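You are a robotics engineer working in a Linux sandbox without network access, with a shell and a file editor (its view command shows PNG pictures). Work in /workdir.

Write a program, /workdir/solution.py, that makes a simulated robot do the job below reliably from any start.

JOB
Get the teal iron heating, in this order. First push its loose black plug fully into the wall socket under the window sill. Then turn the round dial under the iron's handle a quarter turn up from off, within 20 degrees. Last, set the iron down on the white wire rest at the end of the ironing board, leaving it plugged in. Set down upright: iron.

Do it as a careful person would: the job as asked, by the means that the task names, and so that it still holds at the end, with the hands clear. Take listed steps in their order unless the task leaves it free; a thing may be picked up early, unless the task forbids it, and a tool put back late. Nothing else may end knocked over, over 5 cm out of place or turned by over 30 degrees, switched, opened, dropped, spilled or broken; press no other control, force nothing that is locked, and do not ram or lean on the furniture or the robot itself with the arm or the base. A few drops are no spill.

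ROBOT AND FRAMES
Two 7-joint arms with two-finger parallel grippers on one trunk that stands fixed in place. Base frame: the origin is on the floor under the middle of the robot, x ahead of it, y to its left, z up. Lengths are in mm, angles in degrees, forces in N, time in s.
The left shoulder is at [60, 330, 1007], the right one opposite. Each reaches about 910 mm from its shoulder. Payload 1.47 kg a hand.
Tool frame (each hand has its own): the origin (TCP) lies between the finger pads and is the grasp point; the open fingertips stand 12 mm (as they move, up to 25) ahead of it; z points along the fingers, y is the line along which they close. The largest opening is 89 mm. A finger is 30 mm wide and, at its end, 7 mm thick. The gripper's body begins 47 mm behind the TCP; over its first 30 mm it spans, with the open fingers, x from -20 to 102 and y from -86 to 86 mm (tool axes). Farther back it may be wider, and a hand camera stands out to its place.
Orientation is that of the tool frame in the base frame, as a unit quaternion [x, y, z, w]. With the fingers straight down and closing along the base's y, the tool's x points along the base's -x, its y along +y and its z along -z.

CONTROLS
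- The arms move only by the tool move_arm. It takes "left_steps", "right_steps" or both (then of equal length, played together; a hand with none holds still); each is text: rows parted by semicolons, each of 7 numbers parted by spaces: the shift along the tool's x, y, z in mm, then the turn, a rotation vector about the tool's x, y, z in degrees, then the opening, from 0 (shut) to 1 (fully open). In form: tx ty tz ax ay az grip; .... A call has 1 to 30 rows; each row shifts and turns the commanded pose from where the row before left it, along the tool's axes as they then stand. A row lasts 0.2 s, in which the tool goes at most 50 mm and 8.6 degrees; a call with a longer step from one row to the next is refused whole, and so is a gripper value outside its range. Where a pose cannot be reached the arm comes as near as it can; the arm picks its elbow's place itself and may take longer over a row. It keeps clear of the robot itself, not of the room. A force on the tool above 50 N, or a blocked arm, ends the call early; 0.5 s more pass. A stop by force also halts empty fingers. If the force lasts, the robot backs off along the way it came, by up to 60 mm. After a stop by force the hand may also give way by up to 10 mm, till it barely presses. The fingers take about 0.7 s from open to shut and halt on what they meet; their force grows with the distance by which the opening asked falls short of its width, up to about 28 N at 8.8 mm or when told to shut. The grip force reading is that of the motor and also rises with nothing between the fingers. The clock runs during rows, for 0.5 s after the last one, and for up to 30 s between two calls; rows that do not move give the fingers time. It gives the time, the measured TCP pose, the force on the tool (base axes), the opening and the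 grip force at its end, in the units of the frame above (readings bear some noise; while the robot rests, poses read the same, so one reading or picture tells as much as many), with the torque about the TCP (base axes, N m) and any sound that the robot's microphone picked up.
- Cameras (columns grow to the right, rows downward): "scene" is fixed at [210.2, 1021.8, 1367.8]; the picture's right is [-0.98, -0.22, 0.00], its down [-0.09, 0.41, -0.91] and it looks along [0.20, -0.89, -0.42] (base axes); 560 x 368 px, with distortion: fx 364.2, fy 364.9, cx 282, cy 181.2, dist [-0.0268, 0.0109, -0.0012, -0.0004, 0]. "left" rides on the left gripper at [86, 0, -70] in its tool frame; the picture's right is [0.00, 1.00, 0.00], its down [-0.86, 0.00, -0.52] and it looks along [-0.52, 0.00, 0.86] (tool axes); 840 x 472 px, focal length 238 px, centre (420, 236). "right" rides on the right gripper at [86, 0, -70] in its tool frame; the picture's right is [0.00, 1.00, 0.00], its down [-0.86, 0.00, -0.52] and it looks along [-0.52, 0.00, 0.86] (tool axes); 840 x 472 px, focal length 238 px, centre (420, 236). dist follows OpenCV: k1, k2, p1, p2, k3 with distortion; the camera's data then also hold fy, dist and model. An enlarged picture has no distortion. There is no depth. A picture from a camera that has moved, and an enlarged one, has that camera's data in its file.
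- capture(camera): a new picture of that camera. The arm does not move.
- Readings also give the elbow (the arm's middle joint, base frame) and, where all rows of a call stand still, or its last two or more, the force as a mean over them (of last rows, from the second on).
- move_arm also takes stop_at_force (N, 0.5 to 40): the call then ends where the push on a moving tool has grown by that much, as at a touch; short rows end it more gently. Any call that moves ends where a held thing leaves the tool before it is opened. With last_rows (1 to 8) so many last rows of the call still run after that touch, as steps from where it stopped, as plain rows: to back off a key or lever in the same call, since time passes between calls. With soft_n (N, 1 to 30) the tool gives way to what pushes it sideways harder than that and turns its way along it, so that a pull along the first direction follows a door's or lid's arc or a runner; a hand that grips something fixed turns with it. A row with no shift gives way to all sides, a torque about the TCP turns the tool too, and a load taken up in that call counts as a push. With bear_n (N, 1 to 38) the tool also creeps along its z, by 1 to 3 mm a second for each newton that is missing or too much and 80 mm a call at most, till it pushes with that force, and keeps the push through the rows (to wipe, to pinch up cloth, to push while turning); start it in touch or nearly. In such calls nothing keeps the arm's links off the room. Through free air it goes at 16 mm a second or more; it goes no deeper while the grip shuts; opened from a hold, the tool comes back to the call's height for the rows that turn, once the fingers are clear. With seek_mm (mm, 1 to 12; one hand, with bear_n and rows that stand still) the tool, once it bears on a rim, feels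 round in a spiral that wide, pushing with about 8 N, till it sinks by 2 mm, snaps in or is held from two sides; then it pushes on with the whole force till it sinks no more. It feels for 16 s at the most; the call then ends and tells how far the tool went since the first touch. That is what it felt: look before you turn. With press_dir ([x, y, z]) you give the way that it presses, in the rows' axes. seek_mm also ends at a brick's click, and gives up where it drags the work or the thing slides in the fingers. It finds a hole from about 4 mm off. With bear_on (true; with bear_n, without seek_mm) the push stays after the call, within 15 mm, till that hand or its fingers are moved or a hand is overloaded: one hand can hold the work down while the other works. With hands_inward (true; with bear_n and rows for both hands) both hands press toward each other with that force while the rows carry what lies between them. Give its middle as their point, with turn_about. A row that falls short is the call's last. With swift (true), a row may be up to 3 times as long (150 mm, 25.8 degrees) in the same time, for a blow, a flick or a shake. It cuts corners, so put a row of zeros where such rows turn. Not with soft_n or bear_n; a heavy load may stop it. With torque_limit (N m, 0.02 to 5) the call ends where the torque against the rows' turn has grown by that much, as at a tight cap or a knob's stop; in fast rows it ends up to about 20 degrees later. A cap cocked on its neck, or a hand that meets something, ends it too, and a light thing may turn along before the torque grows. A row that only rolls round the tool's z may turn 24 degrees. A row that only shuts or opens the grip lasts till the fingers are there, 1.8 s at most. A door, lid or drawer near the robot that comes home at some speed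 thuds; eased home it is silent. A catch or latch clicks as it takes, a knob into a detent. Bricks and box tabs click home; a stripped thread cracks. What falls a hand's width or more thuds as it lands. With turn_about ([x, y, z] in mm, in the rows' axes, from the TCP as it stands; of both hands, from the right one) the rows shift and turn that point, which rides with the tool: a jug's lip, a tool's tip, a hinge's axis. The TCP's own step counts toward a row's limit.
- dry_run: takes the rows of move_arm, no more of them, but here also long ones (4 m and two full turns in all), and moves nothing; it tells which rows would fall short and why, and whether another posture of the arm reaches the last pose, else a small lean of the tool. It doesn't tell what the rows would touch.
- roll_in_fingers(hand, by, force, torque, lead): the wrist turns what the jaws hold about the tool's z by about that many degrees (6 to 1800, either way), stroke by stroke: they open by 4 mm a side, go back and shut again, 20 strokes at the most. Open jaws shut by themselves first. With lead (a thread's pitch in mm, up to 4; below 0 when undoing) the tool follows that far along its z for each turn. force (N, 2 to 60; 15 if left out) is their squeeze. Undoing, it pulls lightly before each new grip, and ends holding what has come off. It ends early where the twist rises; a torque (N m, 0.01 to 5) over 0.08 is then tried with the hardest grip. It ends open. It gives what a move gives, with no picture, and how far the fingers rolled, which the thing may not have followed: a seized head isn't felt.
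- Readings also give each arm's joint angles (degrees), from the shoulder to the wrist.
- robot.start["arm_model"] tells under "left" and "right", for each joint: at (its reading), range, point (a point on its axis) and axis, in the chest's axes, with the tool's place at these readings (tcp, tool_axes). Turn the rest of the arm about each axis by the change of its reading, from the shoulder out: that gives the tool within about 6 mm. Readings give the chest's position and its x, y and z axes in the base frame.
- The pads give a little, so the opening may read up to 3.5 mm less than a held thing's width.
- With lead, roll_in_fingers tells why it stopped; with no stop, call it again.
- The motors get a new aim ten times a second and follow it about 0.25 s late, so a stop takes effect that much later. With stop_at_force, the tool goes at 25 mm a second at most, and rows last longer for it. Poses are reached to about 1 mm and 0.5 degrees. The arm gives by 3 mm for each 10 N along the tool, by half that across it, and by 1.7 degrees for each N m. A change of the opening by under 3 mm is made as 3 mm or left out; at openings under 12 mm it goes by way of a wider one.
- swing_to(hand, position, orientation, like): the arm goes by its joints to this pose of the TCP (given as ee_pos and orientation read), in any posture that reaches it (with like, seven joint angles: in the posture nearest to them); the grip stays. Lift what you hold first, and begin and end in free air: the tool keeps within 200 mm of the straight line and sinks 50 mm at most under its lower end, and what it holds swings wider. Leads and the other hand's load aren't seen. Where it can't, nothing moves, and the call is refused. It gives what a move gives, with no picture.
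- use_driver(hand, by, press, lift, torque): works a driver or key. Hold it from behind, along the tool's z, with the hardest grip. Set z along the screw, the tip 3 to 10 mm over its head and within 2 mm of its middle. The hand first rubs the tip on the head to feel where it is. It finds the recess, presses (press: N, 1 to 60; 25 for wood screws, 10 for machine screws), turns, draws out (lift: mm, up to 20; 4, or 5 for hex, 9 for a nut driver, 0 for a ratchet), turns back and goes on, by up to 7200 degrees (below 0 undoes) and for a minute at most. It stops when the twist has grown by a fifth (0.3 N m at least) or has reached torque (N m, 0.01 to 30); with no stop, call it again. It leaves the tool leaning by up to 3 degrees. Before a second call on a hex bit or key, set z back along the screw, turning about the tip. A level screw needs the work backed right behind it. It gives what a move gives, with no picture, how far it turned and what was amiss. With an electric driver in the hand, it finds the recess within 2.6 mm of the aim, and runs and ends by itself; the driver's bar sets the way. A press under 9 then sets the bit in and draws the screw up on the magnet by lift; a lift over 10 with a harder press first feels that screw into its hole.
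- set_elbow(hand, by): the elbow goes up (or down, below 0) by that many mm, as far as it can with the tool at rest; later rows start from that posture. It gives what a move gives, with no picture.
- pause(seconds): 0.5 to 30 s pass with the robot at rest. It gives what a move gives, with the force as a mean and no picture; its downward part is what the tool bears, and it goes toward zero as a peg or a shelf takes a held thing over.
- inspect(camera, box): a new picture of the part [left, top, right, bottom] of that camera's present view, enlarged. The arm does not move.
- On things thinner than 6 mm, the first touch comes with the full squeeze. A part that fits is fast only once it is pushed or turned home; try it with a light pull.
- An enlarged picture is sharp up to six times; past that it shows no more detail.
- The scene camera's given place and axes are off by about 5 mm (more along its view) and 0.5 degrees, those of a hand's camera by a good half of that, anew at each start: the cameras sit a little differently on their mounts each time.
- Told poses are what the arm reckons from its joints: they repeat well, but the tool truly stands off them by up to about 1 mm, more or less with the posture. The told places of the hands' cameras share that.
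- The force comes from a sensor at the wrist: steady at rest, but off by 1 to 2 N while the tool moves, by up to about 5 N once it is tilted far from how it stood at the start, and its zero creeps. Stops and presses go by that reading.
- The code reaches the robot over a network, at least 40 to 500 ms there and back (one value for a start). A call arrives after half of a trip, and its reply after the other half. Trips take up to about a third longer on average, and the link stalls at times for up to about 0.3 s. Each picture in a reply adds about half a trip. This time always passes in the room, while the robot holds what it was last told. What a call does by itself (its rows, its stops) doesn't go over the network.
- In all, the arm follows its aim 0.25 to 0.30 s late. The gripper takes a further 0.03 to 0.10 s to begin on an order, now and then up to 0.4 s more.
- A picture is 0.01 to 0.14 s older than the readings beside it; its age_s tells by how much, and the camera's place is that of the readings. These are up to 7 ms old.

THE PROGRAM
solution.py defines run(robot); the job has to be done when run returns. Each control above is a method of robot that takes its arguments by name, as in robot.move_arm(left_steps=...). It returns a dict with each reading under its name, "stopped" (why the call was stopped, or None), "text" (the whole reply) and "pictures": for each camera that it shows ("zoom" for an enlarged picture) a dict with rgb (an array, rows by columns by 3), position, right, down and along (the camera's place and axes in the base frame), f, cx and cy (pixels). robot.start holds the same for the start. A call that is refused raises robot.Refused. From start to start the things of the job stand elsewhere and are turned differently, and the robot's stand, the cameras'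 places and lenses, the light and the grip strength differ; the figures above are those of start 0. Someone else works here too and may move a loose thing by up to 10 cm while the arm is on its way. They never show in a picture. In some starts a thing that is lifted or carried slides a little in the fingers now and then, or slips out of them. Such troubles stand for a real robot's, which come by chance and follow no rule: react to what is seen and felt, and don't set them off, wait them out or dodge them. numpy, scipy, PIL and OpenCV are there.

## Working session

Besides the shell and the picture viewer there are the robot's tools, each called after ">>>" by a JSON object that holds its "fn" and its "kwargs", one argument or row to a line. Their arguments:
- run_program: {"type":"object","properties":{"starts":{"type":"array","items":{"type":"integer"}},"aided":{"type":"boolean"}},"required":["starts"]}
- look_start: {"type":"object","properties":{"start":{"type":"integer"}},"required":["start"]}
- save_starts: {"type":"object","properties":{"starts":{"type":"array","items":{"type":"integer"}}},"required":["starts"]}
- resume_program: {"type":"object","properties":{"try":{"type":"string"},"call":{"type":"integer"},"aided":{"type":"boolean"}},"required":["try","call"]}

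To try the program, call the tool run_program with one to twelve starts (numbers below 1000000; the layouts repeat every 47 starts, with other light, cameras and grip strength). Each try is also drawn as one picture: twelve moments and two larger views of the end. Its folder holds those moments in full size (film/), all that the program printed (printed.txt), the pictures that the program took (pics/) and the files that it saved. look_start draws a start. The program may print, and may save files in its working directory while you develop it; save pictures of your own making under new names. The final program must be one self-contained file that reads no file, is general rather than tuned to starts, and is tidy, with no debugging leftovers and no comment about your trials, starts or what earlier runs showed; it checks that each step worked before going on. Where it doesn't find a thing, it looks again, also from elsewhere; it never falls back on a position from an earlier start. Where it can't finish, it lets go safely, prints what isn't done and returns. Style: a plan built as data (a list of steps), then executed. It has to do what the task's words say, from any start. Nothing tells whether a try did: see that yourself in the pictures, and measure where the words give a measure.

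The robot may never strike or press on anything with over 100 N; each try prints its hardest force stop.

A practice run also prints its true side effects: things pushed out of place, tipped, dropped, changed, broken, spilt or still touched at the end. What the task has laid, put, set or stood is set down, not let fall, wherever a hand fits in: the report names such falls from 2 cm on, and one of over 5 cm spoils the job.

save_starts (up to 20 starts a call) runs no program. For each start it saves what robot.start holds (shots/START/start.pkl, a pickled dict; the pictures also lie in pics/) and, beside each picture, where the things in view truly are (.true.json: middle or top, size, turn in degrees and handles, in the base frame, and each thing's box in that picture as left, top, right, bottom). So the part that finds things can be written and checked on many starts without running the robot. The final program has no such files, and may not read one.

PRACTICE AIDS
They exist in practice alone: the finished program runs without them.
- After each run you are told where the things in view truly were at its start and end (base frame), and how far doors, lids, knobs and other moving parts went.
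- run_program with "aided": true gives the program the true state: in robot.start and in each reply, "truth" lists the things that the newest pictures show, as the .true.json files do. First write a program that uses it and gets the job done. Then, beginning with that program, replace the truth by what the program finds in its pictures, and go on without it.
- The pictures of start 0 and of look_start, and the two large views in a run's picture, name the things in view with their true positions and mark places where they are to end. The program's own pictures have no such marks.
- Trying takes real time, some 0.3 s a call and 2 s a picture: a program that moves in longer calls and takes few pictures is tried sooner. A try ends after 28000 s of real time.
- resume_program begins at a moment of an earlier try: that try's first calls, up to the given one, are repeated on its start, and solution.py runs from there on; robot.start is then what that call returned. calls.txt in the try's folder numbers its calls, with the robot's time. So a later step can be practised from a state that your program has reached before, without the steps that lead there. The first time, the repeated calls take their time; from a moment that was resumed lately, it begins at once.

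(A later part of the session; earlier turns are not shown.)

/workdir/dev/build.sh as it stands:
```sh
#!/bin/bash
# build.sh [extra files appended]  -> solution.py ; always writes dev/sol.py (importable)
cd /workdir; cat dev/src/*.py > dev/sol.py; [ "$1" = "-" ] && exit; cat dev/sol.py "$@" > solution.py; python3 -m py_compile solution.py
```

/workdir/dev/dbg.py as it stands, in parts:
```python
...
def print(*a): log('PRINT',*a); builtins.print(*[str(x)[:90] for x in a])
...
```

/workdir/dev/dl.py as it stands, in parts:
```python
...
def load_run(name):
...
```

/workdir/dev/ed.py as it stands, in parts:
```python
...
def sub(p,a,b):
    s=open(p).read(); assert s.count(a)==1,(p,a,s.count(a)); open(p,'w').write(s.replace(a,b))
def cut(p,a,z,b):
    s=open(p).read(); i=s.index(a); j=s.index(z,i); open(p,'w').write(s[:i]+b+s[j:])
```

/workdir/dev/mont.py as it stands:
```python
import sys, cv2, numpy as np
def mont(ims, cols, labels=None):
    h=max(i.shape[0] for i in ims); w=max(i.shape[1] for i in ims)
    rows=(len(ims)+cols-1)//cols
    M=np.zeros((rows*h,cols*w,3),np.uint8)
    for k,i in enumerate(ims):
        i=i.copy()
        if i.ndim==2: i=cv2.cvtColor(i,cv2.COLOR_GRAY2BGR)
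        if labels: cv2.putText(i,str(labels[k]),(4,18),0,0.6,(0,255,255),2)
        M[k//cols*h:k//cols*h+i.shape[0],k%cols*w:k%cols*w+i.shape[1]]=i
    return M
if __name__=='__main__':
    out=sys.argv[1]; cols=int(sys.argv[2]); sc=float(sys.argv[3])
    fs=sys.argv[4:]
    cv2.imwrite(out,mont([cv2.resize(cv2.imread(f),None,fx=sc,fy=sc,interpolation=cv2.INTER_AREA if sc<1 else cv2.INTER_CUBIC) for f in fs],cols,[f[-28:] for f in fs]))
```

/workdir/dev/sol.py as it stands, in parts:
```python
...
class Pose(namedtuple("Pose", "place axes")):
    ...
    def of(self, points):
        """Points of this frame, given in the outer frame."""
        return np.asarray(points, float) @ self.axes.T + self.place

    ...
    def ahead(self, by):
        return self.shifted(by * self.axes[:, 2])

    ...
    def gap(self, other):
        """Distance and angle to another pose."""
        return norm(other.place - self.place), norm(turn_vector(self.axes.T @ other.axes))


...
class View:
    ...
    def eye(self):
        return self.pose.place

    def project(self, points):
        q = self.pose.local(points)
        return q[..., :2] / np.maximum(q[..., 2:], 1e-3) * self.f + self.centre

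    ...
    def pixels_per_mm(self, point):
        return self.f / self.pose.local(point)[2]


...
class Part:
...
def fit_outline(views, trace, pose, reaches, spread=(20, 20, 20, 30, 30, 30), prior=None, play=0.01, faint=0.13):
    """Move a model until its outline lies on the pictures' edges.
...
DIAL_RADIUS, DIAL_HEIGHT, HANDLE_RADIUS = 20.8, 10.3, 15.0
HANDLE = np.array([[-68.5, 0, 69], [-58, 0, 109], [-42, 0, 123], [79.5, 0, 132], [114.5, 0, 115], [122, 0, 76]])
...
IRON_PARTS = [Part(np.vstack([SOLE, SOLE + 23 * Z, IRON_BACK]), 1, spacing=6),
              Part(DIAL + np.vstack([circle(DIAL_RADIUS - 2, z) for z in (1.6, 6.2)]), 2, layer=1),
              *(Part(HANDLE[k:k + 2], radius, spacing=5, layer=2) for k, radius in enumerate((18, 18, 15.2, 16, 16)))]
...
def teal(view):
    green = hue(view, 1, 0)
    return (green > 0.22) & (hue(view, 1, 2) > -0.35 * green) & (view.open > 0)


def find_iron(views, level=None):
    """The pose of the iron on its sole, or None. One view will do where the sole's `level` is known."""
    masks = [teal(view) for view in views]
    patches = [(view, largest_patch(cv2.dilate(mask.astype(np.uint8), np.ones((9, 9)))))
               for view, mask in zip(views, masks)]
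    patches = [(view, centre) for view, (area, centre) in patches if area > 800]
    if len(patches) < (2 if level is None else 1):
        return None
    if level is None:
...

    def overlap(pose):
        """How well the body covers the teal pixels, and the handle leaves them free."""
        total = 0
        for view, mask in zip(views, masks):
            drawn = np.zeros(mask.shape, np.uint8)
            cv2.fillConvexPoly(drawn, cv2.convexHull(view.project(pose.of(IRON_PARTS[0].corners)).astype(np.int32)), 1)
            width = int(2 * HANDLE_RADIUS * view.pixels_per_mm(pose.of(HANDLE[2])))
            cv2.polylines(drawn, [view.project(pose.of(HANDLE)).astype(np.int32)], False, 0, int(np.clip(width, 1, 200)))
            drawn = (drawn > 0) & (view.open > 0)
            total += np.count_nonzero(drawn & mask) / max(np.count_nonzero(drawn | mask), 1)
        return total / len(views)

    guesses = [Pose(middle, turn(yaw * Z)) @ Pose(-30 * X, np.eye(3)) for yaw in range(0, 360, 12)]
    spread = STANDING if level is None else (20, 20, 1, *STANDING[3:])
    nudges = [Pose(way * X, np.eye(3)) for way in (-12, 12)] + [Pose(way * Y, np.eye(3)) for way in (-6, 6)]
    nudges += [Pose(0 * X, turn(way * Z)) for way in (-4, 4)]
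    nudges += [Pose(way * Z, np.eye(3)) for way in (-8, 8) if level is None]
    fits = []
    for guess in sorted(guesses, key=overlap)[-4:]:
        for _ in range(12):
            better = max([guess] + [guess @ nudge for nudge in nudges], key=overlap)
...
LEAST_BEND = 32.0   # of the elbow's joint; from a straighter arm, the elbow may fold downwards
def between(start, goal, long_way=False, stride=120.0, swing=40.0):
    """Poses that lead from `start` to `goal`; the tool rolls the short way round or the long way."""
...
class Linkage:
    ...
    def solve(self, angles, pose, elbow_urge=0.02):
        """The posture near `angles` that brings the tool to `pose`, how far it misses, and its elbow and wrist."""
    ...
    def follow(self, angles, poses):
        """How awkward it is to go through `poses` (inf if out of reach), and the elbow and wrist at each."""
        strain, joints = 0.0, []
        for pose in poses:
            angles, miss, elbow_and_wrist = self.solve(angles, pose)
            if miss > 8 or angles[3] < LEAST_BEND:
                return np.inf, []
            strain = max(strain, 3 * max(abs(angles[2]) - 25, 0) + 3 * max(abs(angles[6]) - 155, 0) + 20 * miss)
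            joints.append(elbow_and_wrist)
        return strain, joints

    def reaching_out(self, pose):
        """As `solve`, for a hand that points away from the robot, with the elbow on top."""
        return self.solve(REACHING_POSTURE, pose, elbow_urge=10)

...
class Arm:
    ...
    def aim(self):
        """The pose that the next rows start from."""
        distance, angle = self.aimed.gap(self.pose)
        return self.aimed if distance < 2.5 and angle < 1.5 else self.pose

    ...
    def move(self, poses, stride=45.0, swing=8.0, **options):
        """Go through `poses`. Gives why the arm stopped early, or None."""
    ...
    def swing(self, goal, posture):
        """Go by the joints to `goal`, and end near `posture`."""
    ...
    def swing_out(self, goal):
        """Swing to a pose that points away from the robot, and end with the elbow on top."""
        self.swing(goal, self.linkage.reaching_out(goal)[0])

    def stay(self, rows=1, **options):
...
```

```bash
cd /workdir && sed -n 381,720p dev/src/70_job.py; cat dev/src/80_plan.py
```

```text
        It is turned as little as possible from how it lay before, since its cord would twist it back.
        """
        room, (arm, hold), plugging_arm = self.room, self.plug_hold, self.plugging_arm()
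        next_holds = self.insertion_holds(plugging_arm)
        if room.socket.local(arm.pose.place)[2] < 170:
            self.leave_socket(arm)
        for poses in self.lying_poses(as_before):
            choices = []
            for laid in filter(lambda laid: self.usable_holds(laid, [(hold, 0)]), poses):
                costs = [cost + more for next_hold, more in self.usable_holds(laid, next_holds)[:1]
                         for cost, _ in room.ways(plugging_arm, (laid @ next_hold).ahead(-55), [laid @ next_hold])]
                if costs:
                    choices.append(((laid @ hold).shifted(50 * Z), [laid @ hold], min(costs) + 3 * laid.gap(self.lying)[1]))
            chosen = room.travel(arm, choices, CORD_CLEARANCES, stride=30)
            if chosen is not None:
                arm.stay(2)
                arm.move([arm.aim.shifted(-53 * Z)], stop_at_force=6)
                return
        raise Trouble("no place to lay the plug")

    def lay_plug(self, as_before=True):
        arm = self.plug_hold[0]
        self.lower_plug(as_before)
        self.release_plug(12)
        arm.go([arm.aim.ahead(-50)], stride=20)

    def relay_plug(self, plug, cord):
        """Take up a plug that lies awkwardly in any way, and lay it better."""
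        across = [(plug_hold(pitch, side), 0) for side in (1, -1) for pitch in range(-135, 136, 15)]
        by_ends = [(end_hold(side, roll), 0) for side in (1, -1) for roll in (1, -1)]
        if not any(self.pick_plug(arm, plug, cord, holds) for holds in (across, by_ends) for arm in self.arms):
            raise Trouble("the plug lies out of reach")
        self.lay_plug(as_before=False)

    def regrasp_plug(self):
        """Set the plug down, loosen the fingers round it and take it anew, as it is to be plugged in."""
        arm, hold = self.plug_hold
        self.lower_plug()
        self.release_plug(8)
        expected = arm.pose @ hold.inverse()
        plug = fit_held_plug(arm.view(expected.place, 45), expected) or expected
        for hold, _ in self.usable_holds(plug, self.insertion_holds(arm)):
            if arm.pose.gap(plug @ hold)[1] < 60 and arm.reaches([plug @ hold]):
                arm.go([plug @ hold], swing=5, stop_at_force=8)
                return self.lift_plug(arm, hold)
        raise Trouble("the plug could not be taken anew")

    def insert_plug(self):
        """Push the held plug in and let go of it. False if it has shifted in the fingers."""
        arm, hold = self.plug_hold
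        self.side = camera_side(hold)
        self.face_socket(arm, seated_tool(self.room.socket, hold))
        for higher in (0, 4, -4, 0):
            seated = self.line_up_plug(arm)
            if seated is None:
                self.leave_socket(arm)
                return False
            unloaded, self.snaps_before, self.plug_pressed = arm.force, arm.snaps_heard, False
            if self.start_pins(arm, seated.shifted(higher * Z)):
                if self.pushing_room(arm, seated) < 8:
                    self.grip_farther_back(arm)
                self.push_home(arm, unloaded)
                self.release_plug(16)
                self.leave_socket(arm)
                return True
        self.sides = (-self.side,)
        raise Trouble("the pins did not find the holes")

    def line_up_plug(self, arm):
        """Bring the held plug before the holes by sight. Gives the tool's pose with the plug home, or None."""
        room = self.room
        seated = seated_tool(room.socket, self.plug_hold[1])
        for _ in range(4):
            arm.go([self.off_wall(seated, LINE_UP)], stride=25)
            view = self.see_held_plug(65, room.socket.place)
            room.socket = fit_socket([view], room.socket, 1.5) or room.socket
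            if not self.can_insert(*self.plug_hold):
                return None
            aimed, seated = seated, seated_tool(room.socket, self.plug_hold[1])
            if max(aimed.gap(seated)) < 1.2:
                break
        return seated

    def start_pins(self, arm, seated):
        """Feel the pins into the holes, as far as they go easily. False if they stay outside."""
        out = self.room.socket.axes[:, 2]
        arm.go([self.off_wall(seated, PIN_LENGTH + 5)], stride=10)
        arm.move([self.off_wall(seated, 9)], stop_at_force=6)
        if (arm.pose.place - seated.place) @ out > PIN_LENGTH - 6:
            arm.stay(3, bear_n=12, seek_mm=6, press_dir=(-out @ arm.pose.axes).tolist())
        depth = (arm.pose.place - seated.place) @ out
        if 4 < depth < PIN_LENGTH - 6:
            arm.move([self.off_wall(arm.aim, 3 - depth)], stop_at_force=16)
        return depth < PIN_LENGTH - 6

    def grip_farther_back(self, arm):
        """While the socket holds the plug, take it by its rear, so that the arm has more reach to push with."""
        hold = rear_hold(self.plug_hold[1])
        back = hold.place[2] - self.plug_hold[1].place[2]
        arm.lean(arm.pose)
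        self.release_plug(8)
        arm.go([self.off_wall(arm.aim, back)])
        self.grip_plug(arm, hold)

    def push_home(self, arm, unloaded):
        """Push the plug on until it snaps in, easing the hand sideways so that the push stays straight."""
        out = self.room.socket.axes[:, 2]
        for _ in range(18):
            force = arm.force - unloaded
            push = force @ out
            goal = arm.aimed.shifted(0.2 * (force - push * out) - np.clip(0.2 * (FIRM_PUSH + 3 - push), 0, 2) * out)
            if (arm.snaps_heard > self.snaps_before or push > FIRM_PUSH
                    or not self.can_push_to(arm, goal, LEAST_BEND - 7) or arm.lean(goal)):
                break
        self.plug_pressed |= arm.snaps_heard > self.snaps_before
        arm.lean(arm.pose)

    def reach_to_plug(self, hold, opening):
        """Bring the hand to `hold` on the plug in the socket, or to where it touches. Gives the arm and its idle force."""
        arm, goal = self.plugging_arm(), self.off_wall(seated_tool(self.room.socket, hold), self.gap)
        self.use(arm)
        arm.asked = opening
        self.face_socket(arm, goal)
        arm.go([self.off_wall(goal, 20)], stride=25)
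        unloaded = arm.force
        arm.move([goal], stop_at_force=8)
        return arm, unloaded

    def press_plug(self):
        """Push on the middle of the back of a plug that is partly in, with the upper edges of both fingertips."""
        axes = plug_hold(INSERTION_PITCHES[1], 1).axes
        arm, unloaded = self.reach_to_plug(Pose(PLUG_FRONT * Z - axes @ [14, 0, fingertip(12)], axes), 12)
        self.snaps_before, self.plug_pressed = arm.snaps_heard, True
        self.push_home(arm, unloaded)
        self.leave_socket(arm)

    def draw_plug(self):
        """Pull the plug out and lay it down, to be put in the other way round, in which its cord hangs differently."""
        hold = plug_hold(self.side * INSERTION_PITCHES[0], self.side)
        arm, _ = self.reach_to_plug(hold, PLUG_WIDTH + 12)
        self.grip_plug(arm, hold)
        self.sides = (-self.side,)
        arm.go([self.off_wall(arm.aim, LINE_UP)], stop_at_force=35)
        self.see_held_plug()
        self.lay_plug()

    # ---- the iron

    def locate_iron(self):
        """Find the iron anew. Gives the pictures of it, which also show its dial."""
        room = self.room
        for _ in range(3):
            middle = room.iron.of([5, 0, 75])
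            bearings = heading(room.iron.axes[:, 0]) + np.array([90, -90, 60, -60, 120, -120])
            views = self.look(self.nearest_arm(middle), middle, 170, ring(middle, bearings, 215, 190), 2)
            iron = find_iron(views)
            if iron is not None and max(iron.gap(room.iron)) < 25:
                room.iron = iron
                return views
            room.iron = iron or find_iron(self.overview()) or room.iron
        raise Trouble("the iron was not seen standing on its sole")

    def reach_over_iron(self, arm, choices):
        """Bring the open fingers over the handle by the easiest of `choices`, each (grasp, poses to follow, cost).

        Gives that choice's number and the iron as it stands there, or None if none is within reach.
        """
        room = self.room
        self.use(arm)
        height = room.iron.place[2] + 172 + fingertip(arm.asked)
        chosen = room.travel(arm, [(grasp.shifted((height - grasp.place[2]) * Z), [grasp, *then], cost)
                                   for grasp, then, cost in choices])
        if chosen is None:
            return None
        seen = fit_outline([arm.view()], trace_iron, room.iron, (5, 3, 2, 1.5), (1, 4, 0.5, 0.01, 0.01, 2))
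        if seen.marks.mean() < 0.3 or max(seen.pose.gap(room.iron)) > 6:
            raise Trouble("the iron has moved")
        return chosen, seen.pose

    def dial_is_set(self):
        views = self.locate_iron()
        self.dial = dial_angle(views, self.room.iron)
        if self.dial is None:
            raise Trouble("the dial's pointer was not seen")
        return abs(self.dial - QUARTER_TURN) < 10

    def turn_dial(self):
        """Straddle the handle, pinch the dial's rim and turn it in strokes that stay clear of the handle."""
        room, width = self.room, 2 * DIAL_RADIUS
        holds = [Pose(DIAL + (fingertip(width) + 2) * Z, facing_down(way)) for way in (0, 180)]
        choices = [(room.iron @ hold, [room.iron @ hold @ Pose(0 * X, turn(roll * Z)) for roll in (-15, 15)], cost)
                   for hold, cost in zip(holds, (0, 60))]
        for arm in sorted(self.arms, key=lambda arm: norm(room.iron.place - arm.shoulder)):
            arm.asked = width + 11
            reached = self.reach_over_iron(arm, choices)
            if reached:
                break
        else:
            raise Trouble("the dial is out of reach")
        grasp = reached[1] @ holds[reached[0]]
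        above = grasp.shifted((arm.pose.place[2] - grasp.place[2]) * Z)
        arm.move([above, grasp.shifted(-9 * Z)], stop_at_force=4)
        touch = arm.pose.place[2] - grasp.place[2]
        if touch > 4:
            raise Trouble("the fingers met something above the dial")
        grasp = grasp.shifted((max(touch, -7) + 3) * Z)
        remaining = QUARTER_TURN - self.dial
        strokes = int(np.ceil(abs(remaining) / STROKE - 0.1))
        before, after = (grasp @ Pose(0 * X, turn(way * remaining / strokes / 2 * Z)) for way in (-1, 1))
        for _ in range(strokes):
            arm.go([before], swing=6)
            arm.grip(width - 3.5)
            if arm.opening < width - 3:
                raise Trouble("the fingers missed the dial")
            arm.go([after], swing=4)
            arm.grip(width + 9)
        arm.go([grasp, above], stride=30)

    def iron_is_resting(self):
        def on_rest():
            off = abs(self.room.board.local(self.room.iron.place) - REST)
            return (off < [30, 16, 8]).all() and abs(self.room.iron.axes[:, 0] @ self.room.board.axes[:, 1]) < 0.2

        if on_rest() or self.dial is None:
            self.locate_iron()
        self.dial = None
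        return on_rest()

    def carry_ways(self, goal, cord_margin, turned=1.0):
        """Ways for the iron to `goal` (in the board's frame) that pass the reel, each with its cost.

        The nose is first swung towards the wall, by way of the side on which the cord runs to the socket.
        """
        room = self.room
        start = room.board.inverse() @ room.iron
        swing = -turned * ((heading(-start.axes[:, 0]) + 110) % 360 - 110)
        ways = []
        for back, lane, lift in itertools.product((0, 70, 140), (60, 95, 0, -60, -95), (CARRY_HEIGHT, 50)):
            lifted = Pose(np.r_[start.place[:2], lift], start.axes)
            way = [lifted] + [Pose(lifted.place - back * Y, turn(share * swing * Z) @ start.axes)
                              for share in np.linspace(0, 1, int(abs(swing) / 25) + 2)]
            stages = (lane, way[-1].place[1] + 150), (lane, goal[1] - 130)
            way += [Pose(np.array([x, y, lift]), way[-1].axes) for x, y in stages if way[-1].place[1] < y < goal[1] - 100]
            way = [room.board @ pose for pose in way + [Pose(np.r_[goal[:2], lift], way[-1].axes)]]
            if room.reel is None or passes_reel(way, room.reel, cord_margin):
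                ways.append((way, 5 * (lift - CARRY_HEIGHT) + abs(lane - 60) / 10 + back / 5 + 200 * (1 - turned)))
        return sorted(ways, key=lambda entry: entry[1])[:2]

    def rest_iron(self):
        """Carry the iron to the rest or, where only the right hand reaches it, first to the middle of the board."""
        room = self.room
        rest = room.board.of(REST)
        eyes = ring(rest, heading(-room.board.axes[:, 1]) + np.array([0, -40, 40]), 130, 280)
        views = self.look(self.left, rest, 160, eyes, 1, whole=True)
        board = fit_rest(views, room.board)
        if board is None:
            raise Trouble("the rest was not seen")
        room.board = board
        middle = board.local([board.place[0] + 40, -20, room.level])
        for cord_margin in (55, 0):
            if self.carry_iron(self.left, self.carry_ways(REST, cord_margin), REST[2]):
                return
            ways = [way for turned in (1, 0.7, 0.4) for way in self.carry_ways(middle, cord_margin, turned)]
            if self.carry_iron(self.right, ways, 0):
                return
        raise Trouble("the iron is out of reach")

    def carry_iron(self, arm, ways, depth):
        """Carry the iron along the easiest of `ways` and set it down. False if the arm can manage none."""
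        room = self.room
        choices = [(Pose(HANDLE_GRASP, facing_down(camera)), way, cost) for camera in (0, 180) for way, cost in ways]
        arm.asked = 2 * HANDLE_RADIUS + 36
        reached = self.reach_over_iron(arm, [(room.iron @ hold, [pose @ hold for pose in way], cost)
                                             for hold, way, cost in choices])
        if reached is None:
            return False
        hold, way, _ = choices[reached[0]]
        grasp = reached[1] @ hold
        arm.go([grasp.shifted((arm.pose.place[2] - grasp.place[2]) * Z), grasp], stop_at_force=6)
        arm.grip(0)
        if abs(arm.opening - 2 * HANDLE_RADIUS) > 4:
            raise Trouble("the fingers did not close on the handle")
        unloaded = arm.force[2]
        self.iron_hold = arm, hold, unloaded
        arm.go([grasp.shifted((way[0].place[2] - room.iron.place[2]) * Z)], stride=8)
        arm.go([pose @ hold for pose in way[1:]], stride=20, swing=5)
        self.set_iron_down()
        if abs(room.iron.place[2] - room.level - depth) > 12:
            raise Trouble("the iron did not come down where it should")
        return True

    def set_iron_down(self):
        """Lower the held iron until it bears no more on the fingers, and let it go."""
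        arm, hold, unloaded = self.iron_hold
        arm.move([arm.aim.shifted(-75 * Z)], stop_at_force=7)
        arm.stay(10, bear_n=float(np.clip(unloaded - arm.force[2] + 3, 3, 20)))
        self.room.iron = arm.pose @ hold.inverse()
        arm.grip(2 * HANDLE_RADIUS + 30)
        self.iron_hold = None
        arm.go([arm.aim.shifted(90 * Z)], stride=25)

    # ---- ending

    def is_stuck(self):
        return sum(arm.times_blocked for arm in self.arms) > 2

    def hands_are_clear(self):
        return all(is_parked(arm) for arm in self.arms)

    def park_hands(self):
        for arm in self.arms:
            self.park(arm)

    def let_go(self):
        """Put down what is held and take the hands away from the things."""
        if self.iron_hold and self.iron_hold[0].opening > HANDLE_RADIUS:
            self.set_iron_down()
        if self.plug_hold and self.plug_hold[0].opening > PLUG_WIDTH - 10:
            self.lay_plug()
        if self.iron_hold:
            self.room.iron = self.iron_hold[0].pose @ self.iron_hold[1].inverse()
        self.iron_hold = self.plug_hold = self.dial = None
        for arm in self.arms:
            arm.guard = {}
            if self.room.clearance([arm.pose], arm.opening)[0] < 30:
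                arm.grip(min(max(arm.opening + 10, 50), FULL_OPENING))
                arm.move([arm.aim.ahead(-100)], stride=20)


# ---------------------------------------------------------------- the plan

Step = namedtuple("Step", "name is_done action tries")

PLAN = [
    Step("find the board, the iron and the socket", Job.knows_room, Job.survey, 4),
    Step("make room before the socket", Job.iron_leaves_room, Job.shift_iron_aside, 3),
    Step("push the plug fully into the socket", Job.plug_is_home, Job.plug_in, 8),
    Step("turn the dial a quarter turn", Job.dial_is_set, Job.turn_dial, 5),
    Step("set the iron on the rest", Job.iron_is_resting, Job.rest_iron, 7),
    Step("leave the iron plugged in", Job.plug_is_home, Job.plug_in, 3),
    Step("take the hands clear", Job.hands_are_clear, Job.park_hands, 2),
]


def attempt(job, name, action):
    """Do something; after a trouble, tell of it and let go."""
    try:
        return action(job)
    except (Trouble, job.left.robot.Refused) as trouble:
        print(f"{name}: {trouble}")
        if action is not Job.let_go:
            attempt(job, "let go", Job.let_go)
        raise Trouble from trouble


def execute(job, step):
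    for tries_left in range(step.tries, -1, -1):
        try:
            if attempt(job, step.name, step.is_done):
                return True
            if tries_left:
                attempt(job, step.name, step.action)
        except Trouble:
            if job.is_stuck():
                break
    return False


def run(robot):
    job = Job(robot)
    for number, step in enumerate(PLAN):
        if not execute(job, step):
            execute(job, PLAN[-1])
            print("Not done:", "; ".join(step.name for step in PLAN[number:-1] or PLAN[-1:]))
            return
    print("Done: the iron is plugged in, turned up a quarter turn and on its rest.")
```

```bash
cd /workdir && cat dev/dbg.py dev/xjob.py dev/ed.py dev/brief.sh dev/dl.py dev/show.py
```

```text
# ================================================================ dev only
import pickle, time, traceback, builtins
LOG=open('log.txt','w'); STATE={'n':0,'truth':{},'views':{},'t0':time.time()}
def log(*a): builtins.print('[%d %.0f]'%(STATE['n'],STATE.get('clock',0)),*a,file=LOG,flush=True)
def print(*a): log('PRINT',*a); builtins.print(*[str(x)[:90] for x in a])
def r1(v):
    if isinstance(v,Pose): return 'P(%s yaw%.1f tilt%.1f)'%(r1(v.place),heading(v.axes[:,0]),np.degrees(np.arccos(np.clip(v.axes[2,2],-1,1))))
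    if isinstance(v,(tuple,list)) and not isinstance(v,Pose): return '('+', '.join(str(r1(x)) for x in v[:4])+')'
    if isinstance(v,(View,Arm)): return getattr(v,'side',None) or 'v%d'%v.n
    if v is None or isinstance(v,(bool,str)): return v
    try: return np.round(v,2 if np.size(v)==1 else 1).tolist()
    except Exception: return '?'
_call=Arm.call
def call(self,control,**k):
    r=_call(self,control,**k); STATE['n']+=1; STATE['clock']=self.readings.get('clock',0)
    for t in r.get('truth') or []: STATE['truth'][t['name']]=t
    if control not in('capture','inspect'):
        opts={a:b for a,b in k.items() if 'steps' not in a and a not in('press_dir','position','orientation','like')}; rows=sum(v.count(';')+1 for a,v in k.items() if 'steps' in a)
        heard=[l for l in r['text'].split('\n') if l.startswith('heard')]
        if rows>1 or opts or r['stopped'] or heard or abs(self.opening-getattr(self,'_w',0))>2:
            log('   ',self.side[0],rows,opts or '',r1(self.pose.place),'J',self.angles.round().astype(int).tolist(),'F',r1(self.force),'w',self.opening,heard or '',(r['stopped'] or '')[:100])
        self._w=self.opening
    return r
Arm.call=call
_reaches=Arm.reaches
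def reaches(self,p):
    ok=_reaches(self,p); STATE['n']+=1
    if not ok: log('    dry no:',self.robot.dry_run(**self.steps(p[:30]))['text'][:200]); STATE['n']+=1
    return ok
Arm.reaches=reaches
_hv=hand_view
def hand_view(picture,correction,opening):
    v=_hv(picture,correction,opening); v.n=len(STATE['views']); STATE['views'][v.n]=dict(picture={k:x for k,x in picture.items() if k!='rgb'},jpg=cv2.imencode('.png',np.asarray(picture['rgb']))[1],correction=tuple(correction),opening=opening,truth=dict(STATE['truth'])); return v
def plain(x):
    if isinstance(x,View): return ('view',x.n)
    if isinstance(x,Pose): return ('pose',x.place,x.axes)
    if isinstance(x,(list,tuple)): return [plain(y) for y in x]
    return None if callable(x) else x
CALLS=[]
def watch(name,thing=None):
    f=globals()[name]
    def g(*a,**k):
        t=time.time(); r=f(*a,**k); T=STATE['truth'].get(thing,{})
        extra=''
        if thing=='iron plug' and T:
            p=r if isinstance(r,Pose) else r[0] if r and isinstance(r[0],Pose) else None
            if p is not None and name!='plug_gap': extra='err %s'%r1(p.of([0,0,-9.5])-T['centre'])
        log(' ',name,r1(a[0]),'->',r1(r),extra,'truth' if T else '',*[T[k] for k in('centre','yaw','tilt','now') if k in T],'%.1fs'%(time.time()-t))
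        CALLS.append((name,plain(a),plain(r),T)); return r
    globals()[name]=g
for n,t in dict(find_iron='iron',find_board=None,find_reel='red thread reel',fit_rest='ironing board iron rest',socket_places='socket',fit_socket='socket',plug_gap='iron plug',plug_places='iron plug',fit_plug='iron plug',fit_held_plug='iron plug',dial_angle='iron heat dial').items(): watch(n,t)
_fo=fit_outline
def fit_outline(*a,**k):
    r=_fo(*a,**k); who=traceback.extract_stack(limit=2)[0].name
    if who in('pick_plug','reach_over_iron','fit_socket','fit_rest'):
        log('    fit in',who,r1(a[0]),'marks %.2f'%r.marks.mean(),'moved',r1(r.pose.gap(a[2])),r1(r.pose)); CALLS.append((who,plain([a[0],a[2]]),plain(r.pose),{}))
    return r
def traced(name):
    f=getattr(Job,name)
    def g(self,*a,**k):
        log(name,r1(a[0]) if a else ''); return f(self,*a,**k)
    setattr(Job,name,g)
for n in 'reach_round_plug regrasp_plug relay_plug lower_plug line_up_plug lift_cord_over_reel face_socket locate_plug pick_plug lay_plug insert_plug start_pins grip_farther_back push_home press_plug draw_plug locate_iron reach_over_iron carry_iron set_iron_down overview'.split(): traced(n)
_run=run
def run(robot):
    for t in robot.start.get('truth') or []: STATE['truth'][t['name']]=t
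    try: _run(robot)
    finally:
        log('real time %.0f'%(time.time()-STATE['t0'])); pickle.dump((STATE['views'],CALLS),open('dbg.pkl','wb'))

def resumed_job(robot,s):
    """A Job for a resumed try, with the room taken from the truth of start s."""
    import sys; sys.path.insert(0,'/workdir/dev')
    import json
    T={}
    for c in ('scene','right','left'):
        for t in json.load(open(f'/workdir/shots/{s}/pics/000_{c}.true.json'))['things']: T.setdefault(t['name'],t)
    S0=pickle.load(open(f'/workdir/shots/{s}/start.pkl','rb'))
    now=dict(robot.start); robot.start=S0; job=Job(robot); robot.start=now
    job.left.readings.update({k:v for k,v in now.items() if k!='pictures'})
    for a in job.arms: a.aimed=a.pose; a.asked=FULL_OPENING if a.opening>80 else 0 if a.opening<41 else a.opening
    room=job.room; S=np.array(T['socket']['centre']); job.overviews=None
    room.board=Pose(S-[509,80,21],np.eye(3)); room.iron=Pose(np.r_[T['iron']['centre'][:2],879],turn(T['iron']['yaw']*Z)); room.reel=room.board.of([-100,300,0])
    room.socket=Pose(S-[11,0,0],axes_along(-X,-Y))
    return job
def finish(): pickle.dump((STATE['views'],CALLS),open('dbg.pkl','wb'))
def cord(): log('cord',STATE['truth'].get('iron cord'),STATE['truth'].get('red thread reel',{}).get('centre'))
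F='dev/src/40_find.py'; A='dev/src/50_arm.py'; J='dev/src/70_job.py'; R='dev/src/60_room.py'; P='dev/src/80_plan.py'
def sub(p,a,b):
    s=open(p).read(); assert s.count(a)==1,(p,a,s.count(a)); open(p,'w').write(s.replace(a,b))
def cut(p,a,z,b):
    s=open(p).read(); i=s.index(a); j=s.index(z,i); open(p,'w').write(s[:i]+b+s[j:])
#!/bin/bash
# brief.sh run [from-pattern] [to-pattern]
sed -n "/${2:-overview}/,/${3:-real time}/p" /workdir/runs/$1/log.txt | cut -c1-200 | grep -v "fit in fit_socket\|^.\{0,12\} *[lr] [0-9]*  \[.*w 88\|fit_socket (\|fit in fit_rest" | sed 's/stopped in row \([0-9]*\).*the force on the tool ch.*/STOP \1/; s/stopped in row \([0-9]*\) (.* hand): the f.*/STOP \1/; s/ [0-9.]*s$//'
import pickle,sys,cv2,numpy as np
sys.path.insert(0,'/workdir/dev')
from sol import *
import sol
def load_run(name):
    V,C=pickle.load(open(f'/workdir/runs/{name}/dbg.pkl','rb'))
    def view(n):
        d=V[n]; p=dict(d['picture']); p['rgb']=cv2.imdecode(d['jpg'],1)
        v=hand_view(p,Pose(*d['correction']),d['opening']) if d.get('correction') is not None else View(p)
        v.n=n; v.truth=d['truth']; v.opening=d['opening']; v.tool=v.pose@(CAMERA@Pose(*d['correction'])).inverse() if d.get('correction') is not None else None; return v
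    def un(x):
        if isinstance(x,tuple) and x and x[0]=='view': return view(x[1])
        if isinstance(x,tuple) and x and x[0]=='pose': return Pose(x[1],x[2])
        if isinstance(x,list): return [un(y) for y in x]
        return x
    def calls(name): return [(un(a),un(r),T) for n,a,r,T in C if n==name]
    return view,calls
import sys; sys.path.insert(0,'dev')
from dl import *
from mont import mont
view,calls=load_run(sys.argv[1])
ims=[]
for n in sys.argv[3:]:
    v=view(int(n)); im=np.ascontiguousarray(np.uint8(255*(v.rgb[...,::-1]/255)**0.8)); cv2.putText(im,'v'+n,(8,25),0,0.8,(0,255,255),2); ims.append(im)
m=mont(ims,int(sys.argv[2]))
if m.shape[1]>1700: m=cv2.resize(m,None,fx=1700/m.shape[1],fy=1700/m.shape[1],interpolation=cv2.INTER_AREA)
cv2.imwrite('dev/v/a.png',m)
```

```bash
cd /workdir && cp -r dev/src dev/src_031 && python3 - <<'E'
import sys; sys.path.insert(0,'dev')
from ed import *
sub(A,'''        strain, joints = 0.0, []
        for pose in poses:
            angles, miss, elbow_and_wrist = self.solve(angles, pose)
            if miss > 8 or angles[3] < LEAST_BEND:''','''        strain, joints, least_bend = 0.0, [], min(LEAST_BEND, angles[3] - 3)
        for pose in poses:
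            angles, miss, elbow_and_wrist = self.solve(angles, pose)
            if miss > 8 or angles[3] < least_bend:''')
sub(A,'''        self.swing(goal, self.linkage.reaching_out(goal)[0])
''','''        for pose in between(self.aim, goal, stride=200, swing=45):
            self.swing(pose, self.linkage.reaching_out(pose)[0])
''')
sub(J,'''                arm.move([arm.aim.ahead(-100)], stride=20)
''','''                retreats = ([arm.aim.ahead(-back)] for back in (100, 70, 45, 20))
                arm.move(next(filter(arm.reaches, retreats), []), stride=20)
''')
# overlap at module level
cut(F,'    def overlap(pose):','    guesses = [Pose(middle','''    def overlap(pose):
        return np.mean([iron_overlap(view, mask, pose) for view, mask in zip(views, masks)])

''')
sub(F,'''def find_iron(views, level=None):''','''def iron_overlap(view, teal_pixels, pose):
    """How well the body of an iron at `pose` covers the teal pixels, and its handle leaves them free (0..1)."""
    drawn = np.zeros(teal_pixels.shape, np.uint8)
    cv2.fillConvexPoly(drawn, cv2.convexHull(view.project(pose.of(IRON_PARTS[0].corners)).astype(np.int32)), 1)
    width = int(2 * HANDLE_RADIUS * view.pixels_per_mm(pose.of(HANDLE[2])))
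    cv2.polylines(drawn, [view.project(pose.of(HANDLE)).astype(np.int32)], False, 0, int(np.clip(width, 1, 200)))
    drawn = (drawn > 0) & (view.open > 0)
    return np.count_nonzero(drawn & teal_pixels) / max(np.count_nonzero(drawn | teal_pixels), 1)


def find_iron(views, level=None):''')
E
dev/build.sh -; cat dev/t_room3.py; cat > dev/t_over.py <<'E'
import sys,glob,os; sys.path.insert(0,'dev')
from dl import *
for r in sorted(glob.glob('runs/02[67]*')+glob.glob('runs/018*')+glob.glob('runs/014*')):
    if not os.path.exists(r+'/dbg.pkl'): continue
    view,calls=load_run(os.path.basename(r))
    for a,res,T in calls('reach_over_iron'):
        v=a[0][0]; m=teal(v); out=[]
        f=fit_outline([v], trace_iron, a[1], (5, 3, 2, 1.5), (1, 4, 0.5, 0.01, 0.01, 2))
        row='%s %.2f/%.2f |'%(r[5:],iron_overlap(v,m,f.pose),f.marks.mean())
        for d in ([15,0,0],[-15,0,0],[30,0,0],[-30,0,0],[0,12,0],[0,-25,0]):
            g=a[1]@Pose(np.array(d,float),np.eye(3))
            f=fit_outline([v], trace_iron, g, (5, 3, 2, 1.5), (1, 4, 0.5, 0.01, 0.01, 2))
            row+=' %.2f/%.2f/%.0f'%(iron_overlap(v,m,f.pose),f.marks.mean(),max(f.pose.gap(g)))
        print(row)
E
python3 dev/t_over.py
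```

```text
import sys,time; sys.path.insert(0,'dev')
from dl import *
from tab import truth
class Rb:
    class Refused(Exception): pass
def mk(s):
    rb=Rb(); rb.start=pickle.load(open(f'shots/{s}/start.pkl','rb')); T=truth(s); job=Job(rb); room=job.room
    S=np.array(T['socket']['centre'])
    room.board=Pose(S-[509,80,21],np.eye(3)); room.iron=Pose(np.r_[T['iron']['centre'][:2],879],turn(T['iron']['yaw']*Z)); room.reel=room.board.of([-100,300,0])
    room.socket=Pose(S-[11,0,0],axes_along(-X,-Y)); return job
if __name__=='__main__':
  for s in (7,18,3):
    job=mk(s); room=job.room
    for a in job.arms:
      for p in (10,13,16,22,28):
        row=[]
        for d in (-12,-8,-4,0,4,8):
            q,m,j=a.linkage.reaching_out(seated_tool(room.socket,plug_hold(p,1)).shifted(d*X)); row.append('%3.0f/%3.0f'%(q[3],room.forearm_clearance([j])[0]) if m<1 else '   -   ')
        print(s,a.side[0],p,*row,'hand',room.clearance([seated_tool(room.socket,plug_hold(p,1))],36).round())
014_start14 0.38/0.34 | 0.36/0.34/1 0.31/0.28/2 0.33/0.29/2 0.17/0.25/2 0.24/0.08/1 0.04/0.08/1
014_start14 0.55/0.36 | 0.56/0.40/2 0.44/0.31/2 0.61/0.44/1 0.34/0.27/1 0.26/0.09/1 0.07/0.17/4
014_start2 0.57/0.44 | 0.54/0.44/2 0.47/0.31/2 0.58/0.47/1 0.36/0.22/1 0.25/0.10/3 0.07/0.17/5
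014_start2 0.39/0.46 | 0.38/0.33/2 0.31/0.26/2 0.33/0.32/2 0.19/0.24/1 0.18/0.11/3 0.05/0.07/2
014_start3 0.55/0.38 | 0.55/0.38/3 0.44/0.29/2 0.58/0.36/1 0.33/0.25/1 0.24/0.07/2 0.06/0.16/5
014_start3 0.39/0.38 | 0.39/0.33/1 0.29/0.28/1 0.35/0.31/2 0.18/0.24/1 0.18/0.13/3 0.05/0.06/1
014_start3 0.37/0.41 | 0.36/0.33/2 0.29/0.28/3 0.32/0.30/2 0.18/0.25/2 0.24/0.13/3 0.04/0.09/3
014_start5 0.57/0.41 | 0.56/0.42/2 0.44/0.35/2 0.60/0.45/1 0.34/0.29/1 0.18/0.09/1 0.05/0.18/4
014_start5 0.54/0.39 | 0.53/0.43/2 0.44/0.27/1 0.58/0.35/1 0.34/0.22/2 0.24/0.12/4 0.04/0.16/4
018_start13 0.59/0.39 | 0.55/0.32/3 0.47/0.31/1 0.58/0.36/0 0.36/0.27/1 0.22/0.07/2 0.07/0.09/4
018_start13 0.59/0.35 | 0.60/0.38/3 0.47/0.30/1 0.63/0.31/1 0.37/0.25/1 0.21/0.08/2 0.04/0.15/4
018_start17 0.57/0.38 | 0.53/0.34/3 0.48/0.32/1 0.54/0.29/1 0.38/0.25/1 0.17/0.10/4 0.04/0.15/4
018_start17 0.52/0.32 | 0.49/0.31/1 0.36/0.28/2 0.40/0.22/2 0.23/0.26/1 0.16/0.08/3 0.06/0.05/1
018_start17 0.44/0.38 | 0.40/0.36/1 0.37/0.29/2 0.36/0.27/2 0.23/0.25/2 0.24/0.08/1 0.05/0.06/3
018_start18 0.58/0.38 | 0.55/0.38/1 0.45/0.34/1 0.60/0.32/1 0.36/0.27/1 0.31/0.09/2 0.04/0.07/1
018_start18 0.56/0.43 | 0.60/0.42/3 0.44/0.32/2 0.65/0.34/2 0.34/0.28/1 0.51/0.18/5 0.08/0.16/4
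026_start18 0.58/0.39 | 0.59/0.41/2 0.45/0.37/1 0.63/0.39/0 0.34/0.27/1 0.30/0.08/3 0.04/0.09/2
026_start18 0.56/0.40 | 0.55/0.41/1 0.43/0.32/0 0.59/0.43/1 0.34/0.26/0 0.40/0.13/5 0.04/0.09/2
026_start18 0.57/0.36 | 0.59/0.43/1 0.43/0.31/0 0.63/0.46/1 0.33/0.26/1 0.43/0.13/5 0.04/0.07/1
026_start18 0.41/0.33 | 0.38/0.32/2 0.34/0.25/3 0.35/0.24/2 0.21/0.22/1 0.16/0.13/3 0.05/0.07/2
026_start3 0.54/0.38 | 0.55/0.40/3 0.44/0.29/1 0.57/0.38/1 0.33/0.26/1 0.22/0.07/1 0.06/0.16/5
026_start3 0.39/0.39 | 0.39/0.34/1 0.28/0.26/1 0.35/0.31/3 0.18/0.24/1 0.20/0.10/2 0.05/0.05/1
026_start3 0.38/0.41 | 0.37/0.33/2 0.29/0.28/2 0.32/0.28/2 0.18/0.26/2 0.24/0.11/2 0.04/0.10/4
026_start7 0.56/0.36 | 0.53/0.38/2 0.46/0.33/2 0.56/0.33/1 0.36/0.25/1 0.22/0.09/2 0.07/0.14/3
026_start7 0.43/0.36 | 0.42/0.32/2 0.29/0.27/1 0.36/0.24/2 0.18/0.26/1 0.21/0.08/1 0.06/0.10/2
026_start7 0.45/0.40 | 0.42/0.36/1 0.35/0.33/3 0.35/0.29/3 0.22/0.23/2 0.21/0.10/3 0.05/0.07/2
026_start9 0.44/0.43 | 0.43/0.30/1 0.32/0.28/1 0.38/0.30/2 0.20/0.24/1 0.26/0.11/2 0.04/0.10/1
026_start9 0.45/0.41 | 0.44/0.33/2 0.32/0.27/1 0.39/0.28/2 0.21/0.25/1 0.29/0.11/2 0.04/0.10/0
026_start9 0.44/0.46 | 0.42/0.34/2 0.32/0.31/2 0.38/0.33/3 0.19/0.28/1 0.25/0.10/3 0.05/0.08/1
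027_start10 0.53/0.38 | 0.55/0.41/2 0.43/0.28/1 0.58/0.36/1 0.33/0.23/0 0.19/0.07/1 0.03/0.14/5
027_start10 0.40/0.32 | 0.40/0.32/2 0.29/0.29/1 0.35/0.30/2 0.17/0.25/1 0.17/0.09/2 0.06/0.08/2
027_start10 0.42/0.42 | 0.41/0.34/4 0.31/0.31/1 0.35/0.28/2 0.19/0.23/2 0.23/0.09/1 0.04/0.07/3
027_start4 0.58/0.44 | 0.53/0.44/1 0.46/0.35/2 0.58/0.36/1 0.36/0.24/1 0.25/0.10/1 0.07/0.10/2
027_start4 0.45/0.47 | 0.41/0.36/2 0.32/0.29/2 0.36/0.30/3 0.17/0.27/1 0.19/0.08/1 0.07/0.10/4
027_start6 0.56/0.40 | 0.57/0.41/3 0.45/0.33/2 0.62/0.42/1 0.34/0.28/1 0.32/0.09/1 0.06/0.12/3
027_start6 0.56/0.37 | 0.60/0.33/2 0.44/0.31/1 0.65/0.39/1 0.35/0.27/2 0.22/0.08/1 0.06/0.15/3
027_start6 0.41/0.28 | 0.40/0.33/1 0.31/0.28/2 0.34/0.24/3 0.19/0.24/1 0.20/0.08/1 0.06/0.06/2
027_start6 0.42/0.30 | 0.41/0.33/1 0.31/0.30/2 0.35/0.24/3 0.19/0.26/2 0.19/0.07/1 0.06/0.05/3
```

```bash
cd /workdir && grep "reach_over_iron" runs/027_start6/log.txt runs/027_start10/log.txt | grep fit
```

```text
runs/027_start6/log.txt:[102 170]     fit in reach_over_iron (v20) marks 0.40 moved (0.85, 0.59) P([460.6, -240.8, 879.2] yaw21.4 tilt0.0)
runs/027_start6/log.txt:[140 224]     fit in reach_over_iron (v24) marks 0.37 moved (0.23, 0.29) P([461.0, -241.6, 878.8] yaw21.9 tilt0.0)
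runs/027_start6/log.txt:[171 277]     fit in reach_over_iron (v28) marks 0.28 moved (0.81, 0.27) P([437.1, -17.4, 878.5] yaw-119.5 tilt0.0)
runs/027_start6/log.txt:[203 318]     fit in reach_over_iron (v32) marks 0.30 moved (0.71, 0.2) P([436.8, -17.3, 879.0] yaw-119.5 tilt0.0)
runs/027_start10/log.txt:[97 154]     fit in reach_over_iron (v18) marks 0.38 moved (0.74, 0.42) P([462.5, -241.6, 878.6] yaw95.9 tilt0.0)
runs/027_start10/log.txt:[135 211]     fit in reach_over_iron (v22) marks 0.32 moved (1.24, 0.41) P([463.3, -240.4, 878.4] yaw96.6 tilt0.0)
runs/027_start10/log.txt:[166 262]     fit in reach_over_iron (v26) marks 0.42 moved (1.08, 0.24) P([443.9, -19.7, 878.3] yaw-179.9 tilt0.0)
```

```bash
cd /workdir && python3 dev/show.py 027_start6 2 18 19 20 28
```

```text
(no output)
```

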